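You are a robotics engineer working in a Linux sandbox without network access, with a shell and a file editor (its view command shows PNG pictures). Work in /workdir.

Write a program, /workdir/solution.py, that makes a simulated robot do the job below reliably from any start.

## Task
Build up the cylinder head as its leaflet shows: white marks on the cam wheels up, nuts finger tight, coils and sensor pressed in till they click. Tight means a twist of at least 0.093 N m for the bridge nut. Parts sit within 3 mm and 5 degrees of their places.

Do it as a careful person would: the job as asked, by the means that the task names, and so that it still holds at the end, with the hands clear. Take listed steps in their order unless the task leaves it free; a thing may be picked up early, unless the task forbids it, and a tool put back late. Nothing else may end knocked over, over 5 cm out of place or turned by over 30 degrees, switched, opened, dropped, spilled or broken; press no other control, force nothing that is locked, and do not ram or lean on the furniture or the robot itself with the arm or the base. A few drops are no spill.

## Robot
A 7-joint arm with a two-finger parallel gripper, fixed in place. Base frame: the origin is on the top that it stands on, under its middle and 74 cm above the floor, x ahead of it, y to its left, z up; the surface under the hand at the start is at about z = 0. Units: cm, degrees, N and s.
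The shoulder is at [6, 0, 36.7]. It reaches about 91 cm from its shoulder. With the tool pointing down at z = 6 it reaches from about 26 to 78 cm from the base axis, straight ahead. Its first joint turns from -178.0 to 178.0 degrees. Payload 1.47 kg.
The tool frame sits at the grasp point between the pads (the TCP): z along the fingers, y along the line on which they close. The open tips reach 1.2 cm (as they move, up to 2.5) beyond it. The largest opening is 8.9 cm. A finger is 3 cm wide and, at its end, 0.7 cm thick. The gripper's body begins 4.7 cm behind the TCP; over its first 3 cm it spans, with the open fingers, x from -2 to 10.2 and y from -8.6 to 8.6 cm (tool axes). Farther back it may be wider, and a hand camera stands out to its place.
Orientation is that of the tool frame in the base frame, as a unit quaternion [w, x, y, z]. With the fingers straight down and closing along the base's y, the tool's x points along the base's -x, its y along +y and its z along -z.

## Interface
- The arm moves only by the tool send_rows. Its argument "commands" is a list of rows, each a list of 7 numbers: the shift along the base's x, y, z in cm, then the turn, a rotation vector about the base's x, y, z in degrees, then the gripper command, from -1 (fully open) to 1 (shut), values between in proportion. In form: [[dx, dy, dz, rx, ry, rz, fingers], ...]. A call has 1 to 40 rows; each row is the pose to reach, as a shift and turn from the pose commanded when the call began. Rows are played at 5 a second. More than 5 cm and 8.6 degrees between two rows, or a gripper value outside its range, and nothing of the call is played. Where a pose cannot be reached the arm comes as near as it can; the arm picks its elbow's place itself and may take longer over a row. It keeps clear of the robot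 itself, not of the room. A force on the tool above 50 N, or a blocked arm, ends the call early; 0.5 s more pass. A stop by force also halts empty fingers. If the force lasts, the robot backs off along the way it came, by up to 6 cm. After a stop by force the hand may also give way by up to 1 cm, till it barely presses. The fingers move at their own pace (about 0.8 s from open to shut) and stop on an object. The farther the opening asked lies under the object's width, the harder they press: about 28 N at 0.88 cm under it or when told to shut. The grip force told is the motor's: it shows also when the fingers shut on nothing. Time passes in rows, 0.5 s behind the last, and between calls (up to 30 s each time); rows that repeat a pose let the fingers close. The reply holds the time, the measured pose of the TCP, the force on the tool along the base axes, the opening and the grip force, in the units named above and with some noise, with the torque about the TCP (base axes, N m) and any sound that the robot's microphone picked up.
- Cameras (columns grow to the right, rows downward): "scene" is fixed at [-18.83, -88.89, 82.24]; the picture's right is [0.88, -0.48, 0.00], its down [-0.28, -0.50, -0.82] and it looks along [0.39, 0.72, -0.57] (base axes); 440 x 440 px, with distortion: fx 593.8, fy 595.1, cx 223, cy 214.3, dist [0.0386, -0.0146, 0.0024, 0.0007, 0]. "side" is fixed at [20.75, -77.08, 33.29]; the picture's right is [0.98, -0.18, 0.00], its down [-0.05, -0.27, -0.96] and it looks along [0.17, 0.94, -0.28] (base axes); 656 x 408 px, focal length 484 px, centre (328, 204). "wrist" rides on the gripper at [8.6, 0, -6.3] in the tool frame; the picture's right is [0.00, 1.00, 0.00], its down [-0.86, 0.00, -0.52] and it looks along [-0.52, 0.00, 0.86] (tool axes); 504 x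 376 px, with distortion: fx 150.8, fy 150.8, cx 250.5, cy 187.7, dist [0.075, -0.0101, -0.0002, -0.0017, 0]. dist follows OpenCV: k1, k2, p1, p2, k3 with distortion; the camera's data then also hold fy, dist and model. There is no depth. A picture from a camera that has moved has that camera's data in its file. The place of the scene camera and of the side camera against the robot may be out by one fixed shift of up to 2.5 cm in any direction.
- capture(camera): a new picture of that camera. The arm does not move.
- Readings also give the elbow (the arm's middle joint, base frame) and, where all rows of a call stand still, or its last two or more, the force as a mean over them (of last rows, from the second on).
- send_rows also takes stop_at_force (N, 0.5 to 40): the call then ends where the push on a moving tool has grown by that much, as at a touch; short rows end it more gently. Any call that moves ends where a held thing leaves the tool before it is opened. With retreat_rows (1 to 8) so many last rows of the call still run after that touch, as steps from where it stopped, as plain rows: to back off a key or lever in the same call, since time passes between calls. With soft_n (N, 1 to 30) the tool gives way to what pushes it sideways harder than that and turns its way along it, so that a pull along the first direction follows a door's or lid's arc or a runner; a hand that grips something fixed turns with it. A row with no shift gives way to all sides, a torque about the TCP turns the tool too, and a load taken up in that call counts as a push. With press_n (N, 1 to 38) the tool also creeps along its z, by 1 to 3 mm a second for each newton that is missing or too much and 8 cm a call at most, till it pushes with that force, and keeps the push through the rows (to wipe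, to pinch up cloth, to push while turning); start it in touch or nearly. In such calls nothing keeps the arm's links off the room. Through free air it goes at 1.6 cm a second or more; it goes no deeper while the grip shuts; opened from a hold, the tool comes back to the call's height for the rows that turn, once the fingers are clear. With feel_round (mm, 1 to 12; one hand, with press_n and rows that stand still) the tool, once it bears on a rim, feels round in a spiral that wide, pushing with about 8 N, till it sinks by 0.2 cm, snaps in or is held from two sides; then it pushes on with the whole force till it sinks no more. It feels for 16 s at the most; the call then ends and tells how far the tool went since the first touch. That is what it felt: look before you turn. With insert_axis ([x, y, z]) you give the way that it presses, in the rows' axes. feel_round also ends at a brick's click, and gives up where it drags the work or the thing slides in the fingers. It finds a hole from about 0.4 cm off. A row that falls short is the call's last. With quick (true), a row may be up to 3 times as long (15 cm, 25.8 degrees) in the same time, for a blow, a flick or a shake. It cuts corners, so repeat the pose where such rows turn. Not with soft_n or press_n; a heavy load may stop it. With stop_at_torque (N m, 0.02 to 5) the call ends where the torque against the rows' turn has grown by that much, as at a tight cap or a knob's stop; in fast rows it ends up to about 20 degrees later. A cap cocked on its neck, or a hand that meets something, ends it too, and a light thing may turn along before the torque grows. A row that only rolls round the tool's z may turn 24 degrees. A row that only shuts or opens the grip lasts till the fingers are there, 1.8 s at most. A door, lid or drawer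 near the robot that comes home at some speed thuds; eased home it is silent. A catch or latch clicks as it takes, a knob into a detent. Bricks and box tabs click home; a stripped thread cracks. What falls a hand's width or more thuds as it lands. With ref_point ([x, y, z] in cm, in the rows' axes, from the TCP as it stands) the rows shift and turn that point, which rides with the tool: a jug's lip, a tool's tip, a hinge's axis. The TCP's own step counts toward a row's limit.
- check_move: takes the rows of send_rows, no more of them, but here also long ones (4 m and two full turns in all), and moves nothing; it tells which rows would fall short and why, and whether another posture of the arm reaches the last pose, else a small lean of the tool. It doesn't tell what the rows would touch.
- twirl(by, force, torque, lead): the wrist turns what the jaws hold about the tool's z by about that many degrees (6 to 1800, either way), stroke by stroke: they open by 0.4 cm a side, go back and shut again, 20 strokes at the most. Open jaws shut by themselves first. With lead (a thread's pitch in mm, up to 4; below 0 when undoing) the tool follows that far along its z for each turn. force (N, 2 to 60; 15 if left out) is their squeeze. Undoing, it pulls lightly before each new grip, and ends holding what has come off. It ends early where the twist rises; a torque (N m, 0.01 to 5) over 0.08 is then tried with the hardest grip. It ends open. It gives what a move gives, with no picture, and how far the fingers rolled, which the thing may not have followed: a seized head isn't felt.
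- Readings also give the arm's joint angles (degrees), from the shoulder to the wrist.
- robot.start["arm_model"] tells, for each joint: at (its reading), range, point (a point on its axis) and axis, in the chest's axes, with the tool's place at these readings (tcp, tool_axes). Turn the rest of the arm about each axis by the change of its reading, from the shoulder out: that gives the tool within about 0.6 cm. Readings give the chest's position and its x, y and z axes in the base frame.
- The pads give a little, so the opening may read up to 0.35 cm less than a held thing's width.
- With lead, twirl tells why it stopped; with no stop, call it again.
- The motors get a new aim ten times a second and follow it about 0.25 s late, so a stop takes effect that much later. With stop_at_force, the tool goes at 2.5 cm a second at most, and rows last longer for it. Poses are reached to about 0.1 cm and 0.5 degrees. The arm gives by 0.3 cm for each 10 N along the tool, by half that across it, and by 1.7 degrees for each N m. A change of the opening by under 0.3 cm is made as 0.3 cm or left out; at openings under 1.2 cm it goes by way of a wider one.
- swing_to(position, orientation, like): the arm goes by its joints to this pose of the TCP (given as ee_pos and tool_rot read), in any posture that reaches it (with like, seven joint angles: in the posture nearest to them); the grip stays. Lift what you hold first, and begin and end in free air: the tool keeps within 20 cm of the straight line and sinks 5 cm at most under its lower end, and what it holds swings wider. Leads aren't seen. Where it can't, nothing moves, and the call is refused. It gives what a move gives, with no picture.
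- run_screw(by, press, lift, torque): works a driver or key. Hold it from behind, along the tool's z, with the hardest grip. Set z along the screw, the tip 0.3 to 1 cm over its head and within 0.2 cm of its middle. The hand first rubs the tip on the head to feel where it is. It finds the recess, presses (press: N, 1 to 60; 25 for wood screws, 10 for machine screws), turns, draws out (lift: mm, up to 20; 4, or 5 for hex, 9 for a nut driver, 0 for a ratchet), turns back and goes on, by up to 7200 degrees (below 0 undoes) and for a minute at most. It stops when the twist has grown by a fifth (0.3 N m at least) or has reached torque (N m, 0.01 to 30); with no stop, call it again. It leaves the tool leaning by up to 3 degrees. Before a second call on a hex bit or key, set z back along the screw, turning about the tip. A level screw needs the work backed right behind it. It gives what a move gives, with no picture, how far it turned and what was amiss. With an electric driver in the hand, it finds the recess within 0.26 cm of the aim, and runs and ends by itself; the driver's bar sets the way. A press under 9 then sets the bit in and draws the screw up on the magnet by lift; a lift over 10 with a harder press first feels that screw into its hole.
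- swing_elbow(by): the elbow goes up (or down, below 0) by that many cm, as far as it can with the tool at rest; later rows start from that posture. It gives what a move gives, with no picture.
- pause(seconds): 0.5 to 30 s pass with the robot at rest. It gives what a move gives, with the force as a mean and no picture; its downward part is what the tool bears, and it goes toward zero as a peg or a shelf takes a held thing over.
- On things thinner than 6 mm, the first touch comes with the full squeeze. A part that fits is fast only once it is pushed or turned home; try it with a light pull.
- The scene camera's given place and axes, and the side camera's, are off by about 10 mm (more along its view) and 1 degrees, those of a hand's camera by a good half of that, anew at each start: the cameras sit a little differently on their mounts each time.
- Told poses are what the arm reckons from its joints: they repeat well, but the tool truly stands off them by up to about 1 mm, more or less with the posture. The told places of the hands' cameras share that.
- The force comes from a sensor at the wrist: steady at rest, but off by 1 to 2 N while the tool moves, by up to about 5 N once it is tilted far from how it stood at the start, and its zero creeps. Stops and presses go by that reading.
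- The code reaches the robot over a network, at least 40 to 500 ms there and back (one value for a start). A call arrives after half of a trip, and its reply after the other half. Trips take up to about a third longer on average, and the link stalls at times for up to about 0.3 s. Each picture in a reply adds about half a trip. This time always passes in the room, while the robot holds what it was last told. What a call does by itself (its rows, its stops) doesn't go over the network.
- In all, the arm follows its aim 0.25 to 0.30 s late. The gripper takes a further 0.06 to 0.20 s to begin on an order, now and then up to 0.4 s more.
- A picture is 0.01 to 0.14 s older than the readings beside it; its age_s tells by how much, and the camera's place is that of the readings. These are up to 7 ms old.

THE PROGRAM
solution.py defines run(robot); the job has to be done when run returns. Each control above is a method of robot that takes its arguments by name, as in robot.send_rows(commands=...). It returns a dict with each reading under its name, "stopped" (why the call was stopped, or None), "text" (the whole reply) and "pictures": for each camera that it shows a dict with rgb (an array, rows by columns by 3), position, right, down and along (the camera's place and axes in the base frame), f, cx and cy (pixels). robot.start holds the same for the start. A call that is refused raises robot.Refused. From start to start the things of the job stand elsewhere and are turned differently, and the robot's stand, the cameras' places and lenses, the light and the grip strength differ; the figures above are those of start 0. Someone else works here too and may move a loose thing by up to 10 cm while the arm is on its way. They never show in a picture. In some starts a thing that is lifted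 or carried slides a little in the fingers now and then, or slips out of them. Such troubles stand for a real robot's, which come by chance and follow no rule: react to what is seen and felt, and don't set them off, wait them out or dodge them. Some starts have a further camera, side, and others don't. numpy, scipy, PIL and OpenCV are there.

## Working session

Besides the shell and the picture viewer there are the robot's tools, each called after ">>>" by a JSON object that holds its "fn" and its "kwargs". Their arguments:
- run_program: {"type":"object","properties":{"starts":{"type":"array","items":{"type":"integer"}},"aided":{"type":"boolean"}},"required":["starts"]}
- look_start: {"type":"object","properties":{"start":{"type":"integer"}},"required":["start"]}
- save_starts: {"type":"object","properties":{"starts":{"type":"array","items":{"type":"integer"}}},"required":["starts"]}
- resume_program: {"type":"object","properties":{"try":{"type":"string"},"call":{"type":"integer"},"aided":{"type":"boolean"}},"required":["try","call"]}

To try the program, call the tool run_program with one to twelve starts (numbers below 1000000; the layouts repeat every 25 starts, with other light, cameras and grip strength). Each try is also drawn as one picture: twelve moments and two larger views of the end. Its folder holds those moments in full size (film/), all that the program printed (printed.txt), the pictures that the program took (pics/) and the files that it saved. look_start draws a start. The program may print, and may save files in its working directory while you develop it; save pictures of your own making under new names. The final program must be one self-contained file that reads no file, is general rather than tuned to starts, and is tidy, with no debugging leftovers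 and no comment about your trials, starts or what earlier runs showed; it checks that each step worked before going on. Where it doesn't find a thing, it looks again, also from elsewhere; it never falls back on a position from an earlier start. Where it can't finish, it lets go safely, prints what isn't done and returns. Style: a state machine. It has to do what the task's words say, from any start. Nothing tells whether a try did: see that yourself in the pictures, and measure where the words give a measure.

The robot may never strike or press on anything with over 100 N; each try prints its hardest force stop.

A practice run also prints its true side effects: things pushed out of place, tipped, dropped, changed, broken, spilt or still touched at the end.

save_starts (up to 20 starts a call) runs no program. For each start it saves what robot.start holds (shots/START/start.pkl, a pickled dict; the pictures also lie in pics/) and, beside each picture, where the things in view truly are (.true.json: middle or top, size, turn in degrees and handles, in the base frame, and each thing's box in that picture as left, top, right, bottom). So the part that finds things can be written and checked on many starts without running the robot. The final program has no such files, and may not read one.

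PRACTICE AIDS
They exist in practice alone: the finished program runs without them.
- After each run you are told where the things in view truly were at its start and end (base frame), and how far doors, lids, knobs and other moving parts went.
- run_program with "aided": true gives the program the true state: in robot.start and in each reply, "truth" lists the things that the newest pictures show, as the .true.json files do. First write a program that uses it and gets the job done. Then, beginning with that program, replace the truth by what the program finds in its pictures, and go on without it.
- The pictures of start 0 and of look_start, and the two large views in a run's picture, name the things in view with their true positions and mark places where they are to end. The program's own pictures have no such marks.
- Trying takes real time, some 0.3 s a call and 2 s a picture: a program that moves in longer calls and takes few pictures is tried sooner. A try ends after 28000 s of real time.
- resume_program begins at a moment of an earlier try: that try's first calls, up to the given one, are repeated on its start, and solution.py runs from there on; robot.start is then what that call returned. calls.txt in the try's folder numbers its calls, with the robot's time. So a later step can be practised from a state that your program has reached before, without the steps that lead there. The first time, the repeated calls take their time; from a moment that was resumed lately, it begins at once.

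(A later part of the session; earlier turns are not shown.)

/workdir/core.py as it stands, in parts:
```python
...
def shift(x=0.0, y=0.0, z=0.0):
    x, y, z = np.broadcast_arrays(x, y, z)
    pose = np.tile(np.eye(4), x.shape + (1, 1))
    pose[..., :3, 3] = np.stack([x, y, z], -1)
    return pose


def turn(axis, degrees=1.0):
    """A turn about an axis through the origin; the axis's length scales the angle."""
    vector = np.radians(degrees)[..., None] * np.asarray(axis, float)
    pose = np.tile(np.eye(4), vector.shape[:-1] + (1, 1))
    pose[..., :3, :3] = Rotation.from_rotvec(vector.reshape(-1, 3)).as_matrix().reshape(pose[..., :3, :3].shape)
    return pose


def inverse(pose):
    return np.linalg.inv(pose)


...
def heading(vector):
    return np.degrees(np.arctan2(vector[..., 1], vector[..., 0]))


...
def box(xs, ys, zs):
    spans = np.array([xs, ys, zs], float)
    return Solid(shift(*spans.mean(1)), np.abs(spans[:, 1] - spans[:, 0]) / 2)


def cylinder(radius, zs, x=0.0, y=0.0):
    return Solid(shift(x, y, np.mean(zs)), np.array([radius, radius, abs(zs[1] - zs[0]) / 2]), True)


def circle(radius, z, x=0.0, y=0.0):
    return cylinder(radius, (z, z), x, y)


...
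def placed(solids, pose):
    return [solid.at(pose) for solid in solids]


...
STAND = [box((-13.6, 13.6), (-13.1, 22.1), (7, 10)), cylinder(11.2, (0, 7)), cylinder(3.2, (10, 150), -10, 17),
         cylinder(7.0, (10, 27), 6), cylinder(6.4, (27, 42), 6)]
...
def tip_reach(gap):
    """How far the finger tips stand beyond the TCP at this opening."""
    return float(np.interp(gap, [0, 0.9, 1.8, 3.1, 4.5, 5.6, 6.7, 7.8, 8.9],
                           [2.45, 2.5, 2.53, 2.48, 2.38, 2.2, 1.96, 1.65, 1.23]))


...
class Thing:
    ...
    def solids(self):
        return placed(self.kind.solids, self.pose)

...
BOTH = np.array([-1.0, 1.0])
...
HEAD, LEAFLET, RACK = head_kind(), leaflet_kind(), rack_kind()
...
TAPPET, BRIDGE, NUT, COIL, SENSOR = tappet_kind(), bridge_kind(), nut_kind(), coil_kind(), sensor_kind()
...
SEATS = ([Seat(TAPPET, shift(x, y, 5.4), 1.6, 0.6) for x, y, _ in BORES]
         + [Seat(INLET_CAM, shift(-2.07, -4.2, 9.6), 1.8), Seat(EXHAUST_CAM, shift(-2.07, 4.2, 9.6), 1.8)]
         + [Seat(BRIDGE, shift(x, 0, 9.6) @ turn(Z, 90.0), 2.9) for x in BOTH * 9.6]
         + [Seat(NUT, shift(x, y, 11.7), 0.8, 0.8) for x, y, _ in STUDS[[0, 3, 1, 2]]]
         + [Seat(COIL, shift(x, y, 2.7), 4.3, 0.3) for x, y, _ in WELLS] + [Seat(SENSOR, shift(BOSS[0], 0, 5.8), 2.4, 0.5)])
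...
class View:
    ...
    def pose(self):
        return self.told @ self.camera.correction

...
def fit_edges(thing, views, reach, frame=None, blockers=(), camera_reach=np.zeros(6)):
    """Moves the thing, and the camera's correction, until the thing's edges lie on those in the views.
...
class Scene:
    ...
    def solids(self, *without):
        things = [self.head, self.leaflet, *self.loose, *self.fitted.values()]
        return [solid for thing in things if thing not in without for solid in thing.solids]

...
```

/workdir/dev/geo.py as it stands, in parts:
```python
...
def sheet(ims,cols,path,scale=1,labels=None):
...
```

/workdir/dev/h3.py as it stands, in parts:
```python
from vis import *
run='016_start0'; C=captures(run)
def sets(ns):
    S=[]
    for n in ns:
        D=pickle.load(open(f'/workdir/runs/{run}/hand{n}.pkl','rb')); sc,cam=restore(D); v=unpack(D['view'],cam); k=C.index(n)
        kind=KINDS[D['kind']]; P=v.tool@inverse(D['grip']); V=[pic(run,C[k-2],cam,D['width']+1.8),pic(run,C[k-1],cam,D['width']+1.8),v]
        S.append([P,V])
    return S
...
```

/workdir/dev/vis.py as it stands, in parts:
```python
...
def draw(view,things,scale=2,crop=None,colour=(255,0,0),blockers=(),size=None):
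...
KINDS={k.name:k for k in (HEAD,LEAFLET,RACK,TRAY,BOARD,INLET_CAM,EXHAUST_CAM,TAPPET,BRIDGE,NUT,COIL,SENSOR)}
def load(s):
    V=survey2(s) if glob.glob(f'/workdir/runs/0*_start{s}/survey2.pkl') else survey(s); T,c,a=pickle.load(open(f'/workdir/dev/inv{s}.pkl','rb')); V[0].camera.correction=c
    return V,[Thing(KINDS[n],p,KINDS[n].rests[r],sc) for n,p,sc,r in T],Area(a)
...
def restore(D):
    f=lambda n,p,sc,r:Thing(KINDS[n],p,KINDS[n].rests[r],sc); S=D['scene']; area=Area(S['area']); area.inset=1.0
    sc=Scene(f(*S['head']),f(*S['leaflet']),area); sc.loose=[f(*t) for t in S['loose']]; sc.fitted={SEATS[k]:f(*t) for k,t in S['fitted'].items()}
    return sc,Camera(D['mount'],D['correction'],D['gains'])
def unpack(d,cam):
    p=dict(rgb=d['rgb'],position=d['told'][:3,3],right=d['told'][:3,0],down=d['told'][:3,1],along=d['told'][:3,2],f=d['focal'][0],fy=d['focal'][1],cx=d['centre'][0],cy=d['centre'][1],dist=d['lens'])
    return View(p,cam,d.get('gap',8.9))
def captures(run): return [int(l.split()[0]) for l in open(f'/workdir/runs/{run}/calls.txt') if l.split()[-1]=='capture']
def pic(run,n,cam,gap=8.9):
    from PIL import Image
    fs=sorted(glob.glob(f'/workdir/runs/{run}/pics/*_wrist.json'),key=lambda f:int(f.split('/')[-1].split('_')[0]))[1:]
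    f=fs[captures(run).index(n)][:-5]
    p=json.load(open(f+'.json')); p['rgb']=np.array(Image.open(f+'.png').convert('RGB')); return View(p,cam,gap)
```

View /workdir/v/h1.png

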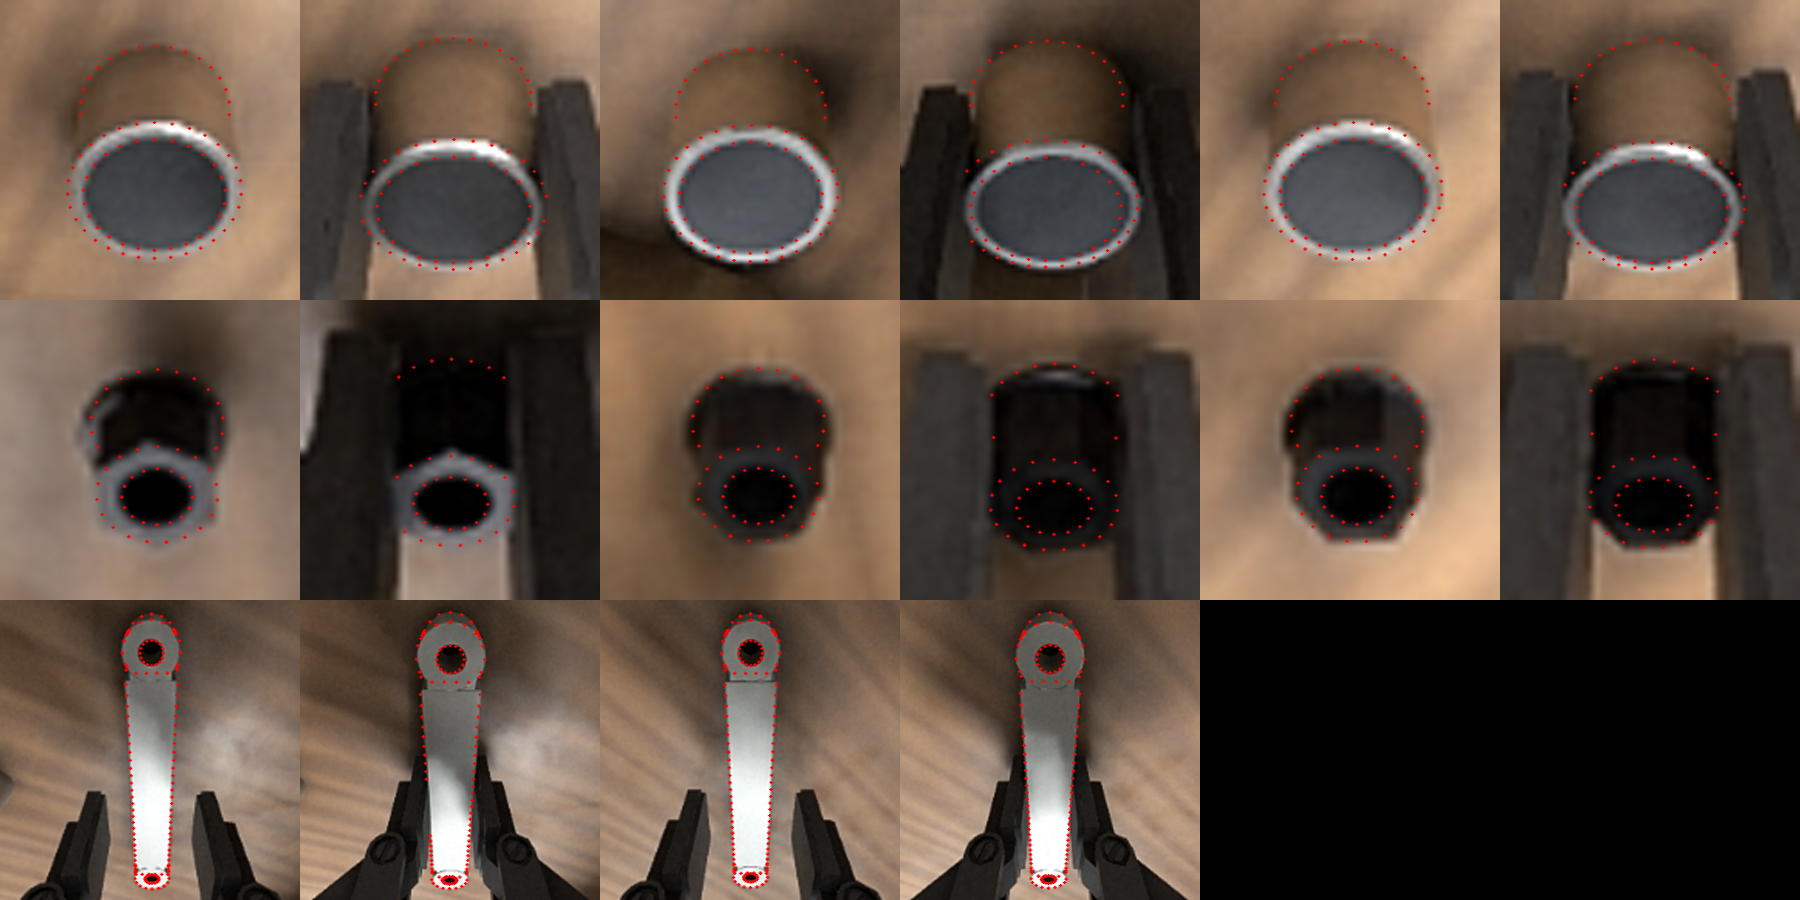

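```bash
cd /workdir && export OMP_NUM_THREADS=1 && cat > dev/h4.py <<'EOF'
from vis import *
run='016_start0'; C=captures(run)
NEW={'tappet':replace(TAPPET,outlines=[circle(1.4,2.5),circle(1.15,2.6)]),
 'nut':replace(NUT,solids=[cylinder(0.8,(0,.25)),cylinder(.68,(.25,1.33))],outlines=[cylinder(0.8,(0,.25)),cylinder(.68,(.25,1.33)),circle(.4,1.33)]),
 'bridge':replace(BRIDGE,solids=[box((-5.5,5.5),(-.98,.98),(0,2.15))]+[cylinder(1.03,(0,2.05),e*6.63) for e in BOTH],outlines=[box((-5.5,5.5),(-.98,.98),(0,2.15))]+[cylinder(1.03,(0,2.05),e*6.63) for e in BOTH]+[circle(.43,2.05,e*6.63) for e in BOTH])}
felt={148:(.02,.03),236:(-.09,-.04),281:(-.07,-.12),325:(.06,-.2),370:(-.1,-.27),415:(-.02,-.18),546:(.05,.01),588:(0,.07),633:(.21-.12,.46-.15),679:(-.03,.07)}
for si,(n,m) in zip([0,1,2,3,4,5,6,7,10,11,12,13,14],((105,117),(148,159),(192,204),(236,248),(281,293),(325,336),(370,382),(415,426),(546,557),(588,600),(633,644),(679,690),(909,921))):
    D=pickle.load(open(f'/workdir/runs/{run}/hand{n}.pkl','rb')); sc,cam=restore(D); v=unpack(D['view'],cam); k=C.index(n)
    E=pickle.load(open(f'/workdir/runs/{run}/hand{m}.pkl','rb')); w=unpack(E['view'],cam); kind=KINDS[D['kind']]; seat=SEATS[si]; S=sc.head.pose@seat.pose
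    frame=lambda v:v.tool@shift(z=tip_reach(D['width'])-.8)
    h=Thing(kind,w.tool@inverse(E['grip'])); fit_edges(h,[w],[.4,.08,.4,1,4,.5],frame(w)); old=inverse(h.pose)@w.tool
    def head(reach,g):
        H=Thing(HEAD,sc.head.pose); e=fit_edges(H,[w],reach,shift(*S[:3,3]),STAND+sc.solids(sc.head)+placed(kind.solids,w.tool@inverse(g))); return (H.pose@seat.pose)[:3,3]-S[:3,3]
    Rz=turn(Z,heading((w.tool@inverse(old))[:3,0]))
    oldgoal=(Rz@old)[:3,3]+head([.25,.25,0,0,0,.3],old)
    K=NEW[kind.name]; t=Thing(K,v.tool@inverse(D['grip'])); V=[pic(run,C[k-2],cam,D['width']+1.8),pic(run,C[k-1],cam,D['width']+1.8),v]
    z0=t.pose[2,3]; fit_edges(t,V,[.25,.25,.25,0,0,0]); dz=t.pose[2,3]-z0; e=fit_edges(t,[v],[.1,.2,0,0,0,1*(kind is BRIDGE)],frame(v)); new=inverse(t.pose)@v.tool
    t2=Thing(K,w.tool@inverse(new)); e0=fit_edges(t2,[w],[.08,.08,0,0,0,0],frame(w)); d=(t2.pose[:3,3]-(w.tool@inverse(new))[:3,3])@w.tool[:3,:3]
    t3=Thing(K,w.tool@inverse(new)); e1=fit_edges(t3,[w],[.7,.08,.7,1,10,.5],frame(w))
    hz=head([.25,.25,.2,0,0,.3],new); newgoal=(Rz@new)[:3,3]+hz
    print(kind.name,f'dz {dz:.2f} e {e:.2f} {e0:.2f} {e1:.2f} d',d[:2],'head',hz,'new-old',newgoal-oldgoal,'felt',felt.get(n),'x',w.tool[:2,0])
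EOF
cd dev && python3 h4.py
```

```text
tappet dz 0.15 e 0.77 0.63 0.86 d [-0.    0.01] head [ 0.07 -0.12  0.09] new-old [ 0.01 -0.1  -0.07] felt None x [0. 1.]
tappet dz 0.13 e 0.72 0.66 0.71 d [-0.06  0.02] head [-0.03 -0.15  0.07] new-old [-0.02 -0.09 -0.08] felt (0.02, 0.03) x [0.26 0.97]
tappet dz 0.18 e 0.75 0.68 0.77 d [0.   0.01] head [ 0.06 -0.08  0.05] new-old [ 0.01 -0.19 -0.14] felt None x [0. 1.]
tappet dz 0.21 e 0.81 0.68 0.70 d [0.01 0.  ] head [-0.03 -0.04  0.06] new-old [-0.18 -0.19 -0.11] felt (-0.09, -0.04) x [0.68 0.68]
tappet dz 0.19 e 0.81 0.62 0.71 d [-0.14 -0.  ] head [ 0.04 -0.03  0.08] new-old [-0.04 -0.22 -0.11] felt (-0.07, -0.12) x [0.26 0.97]
tappet dz 0.11 e 0.79 0.81 0.77 d [ 0.   -0.01] head [0.03 0.   0.07] new-old [ 0.09 -0.15 -0.14] felt (0.06, -0.2) x [-0.5   0.87]
tappet dz 0.17 e 0.77 0.62 0.70 d [ 0.01 -0.  ] head [0.08 0.06 0.1 ] new-old [-0.02 -0.25 -0.07] felt (-0.1, -0.27) x [-0.    0.97]
tappet dz 0.21 e 0.74 0.65 0.71 d [0.   0.01] head [ 0.04 -0.    0.1 ] new-old [-0.01 -0.25 -0.15] felt (-0.02, -0.18) x [-0.01  1.  ]
bridge dz 0.13 e 0.88 0.82 0.85 d [0.   0.01] head [ 0.04 -0.01  0.11] new-old [0.16 0.12 0.18] felt (0.05, 0.01) x [1. 0.]
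bridge dz 0.13 e 0.86 0.79 0.80 d [0. 0.] head [-0.04  0.06  0.04] new-old [ 0.05 -0.02  0.1 ] felt (0, 0.07) x [ 1. -0.]
nut dz 0.22 e 0.71 0.83 0.75 d [-0.01  0.  ] head [ 0.02 -0.12 -0.14] new-old [-0.05  0.05 -0.02] felt (0.09, 0.31000000000000005) x [0.71 0.71]
nut dz 0.27 e 0.73 0.79 0.79 d [-0. -0.] head [-0.1   0.11  0.03] new-old [-0.07  0.03 -0.14] felt (-0.03, 0.07) x [ 0.87 -0.5 ]
nut dz 0.19 e 0.85 0.83 0.83 d [-0.01  0.  ] head [-0.11 -0.02  0.07] new-old [-0.11  0.06  0.01] felt None x [1. 0.]
```

```bash
cd /workdir && export OMP_NUM_THREADS=1 && cat > dev/h5.py <<'EOF'
from vis import *
run='016_start0'; ims=[]
for si,m in ((3,248),(10,557),(12,644),(13,690)):
    E=pickle.load(open(f'/workdir/runs/{run}/hand{m}.pkl','rb')); sc,cam=restore(E); w=unpack(E['view'],cam); kind=KINDS[E['kind']]; seat=SEATS[si]; S=sc.head.pose@seat.pose
    bl=STAND+sc.solids(sc.head)+placed(kind.solids,w.tool@inverse(E['grip']))
    H=Thing(HEAD,sc.head.pose); e=fit_edges(H,[w],[.25,.25,.2,0,0,.3],shift(*S[:3,3]),bl); print(e)
    ims.append(draw(w,[H],scale=2.6,blockers=bl)[60:760,200:1100])
sheet(ims,2,'/workdir/v/h1.png')
EOF
cd dev && python3 h5.py
```

```text
0.6217704257636002
0.6741568753415025
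0.6837832260937499
0.7038233589825917
```

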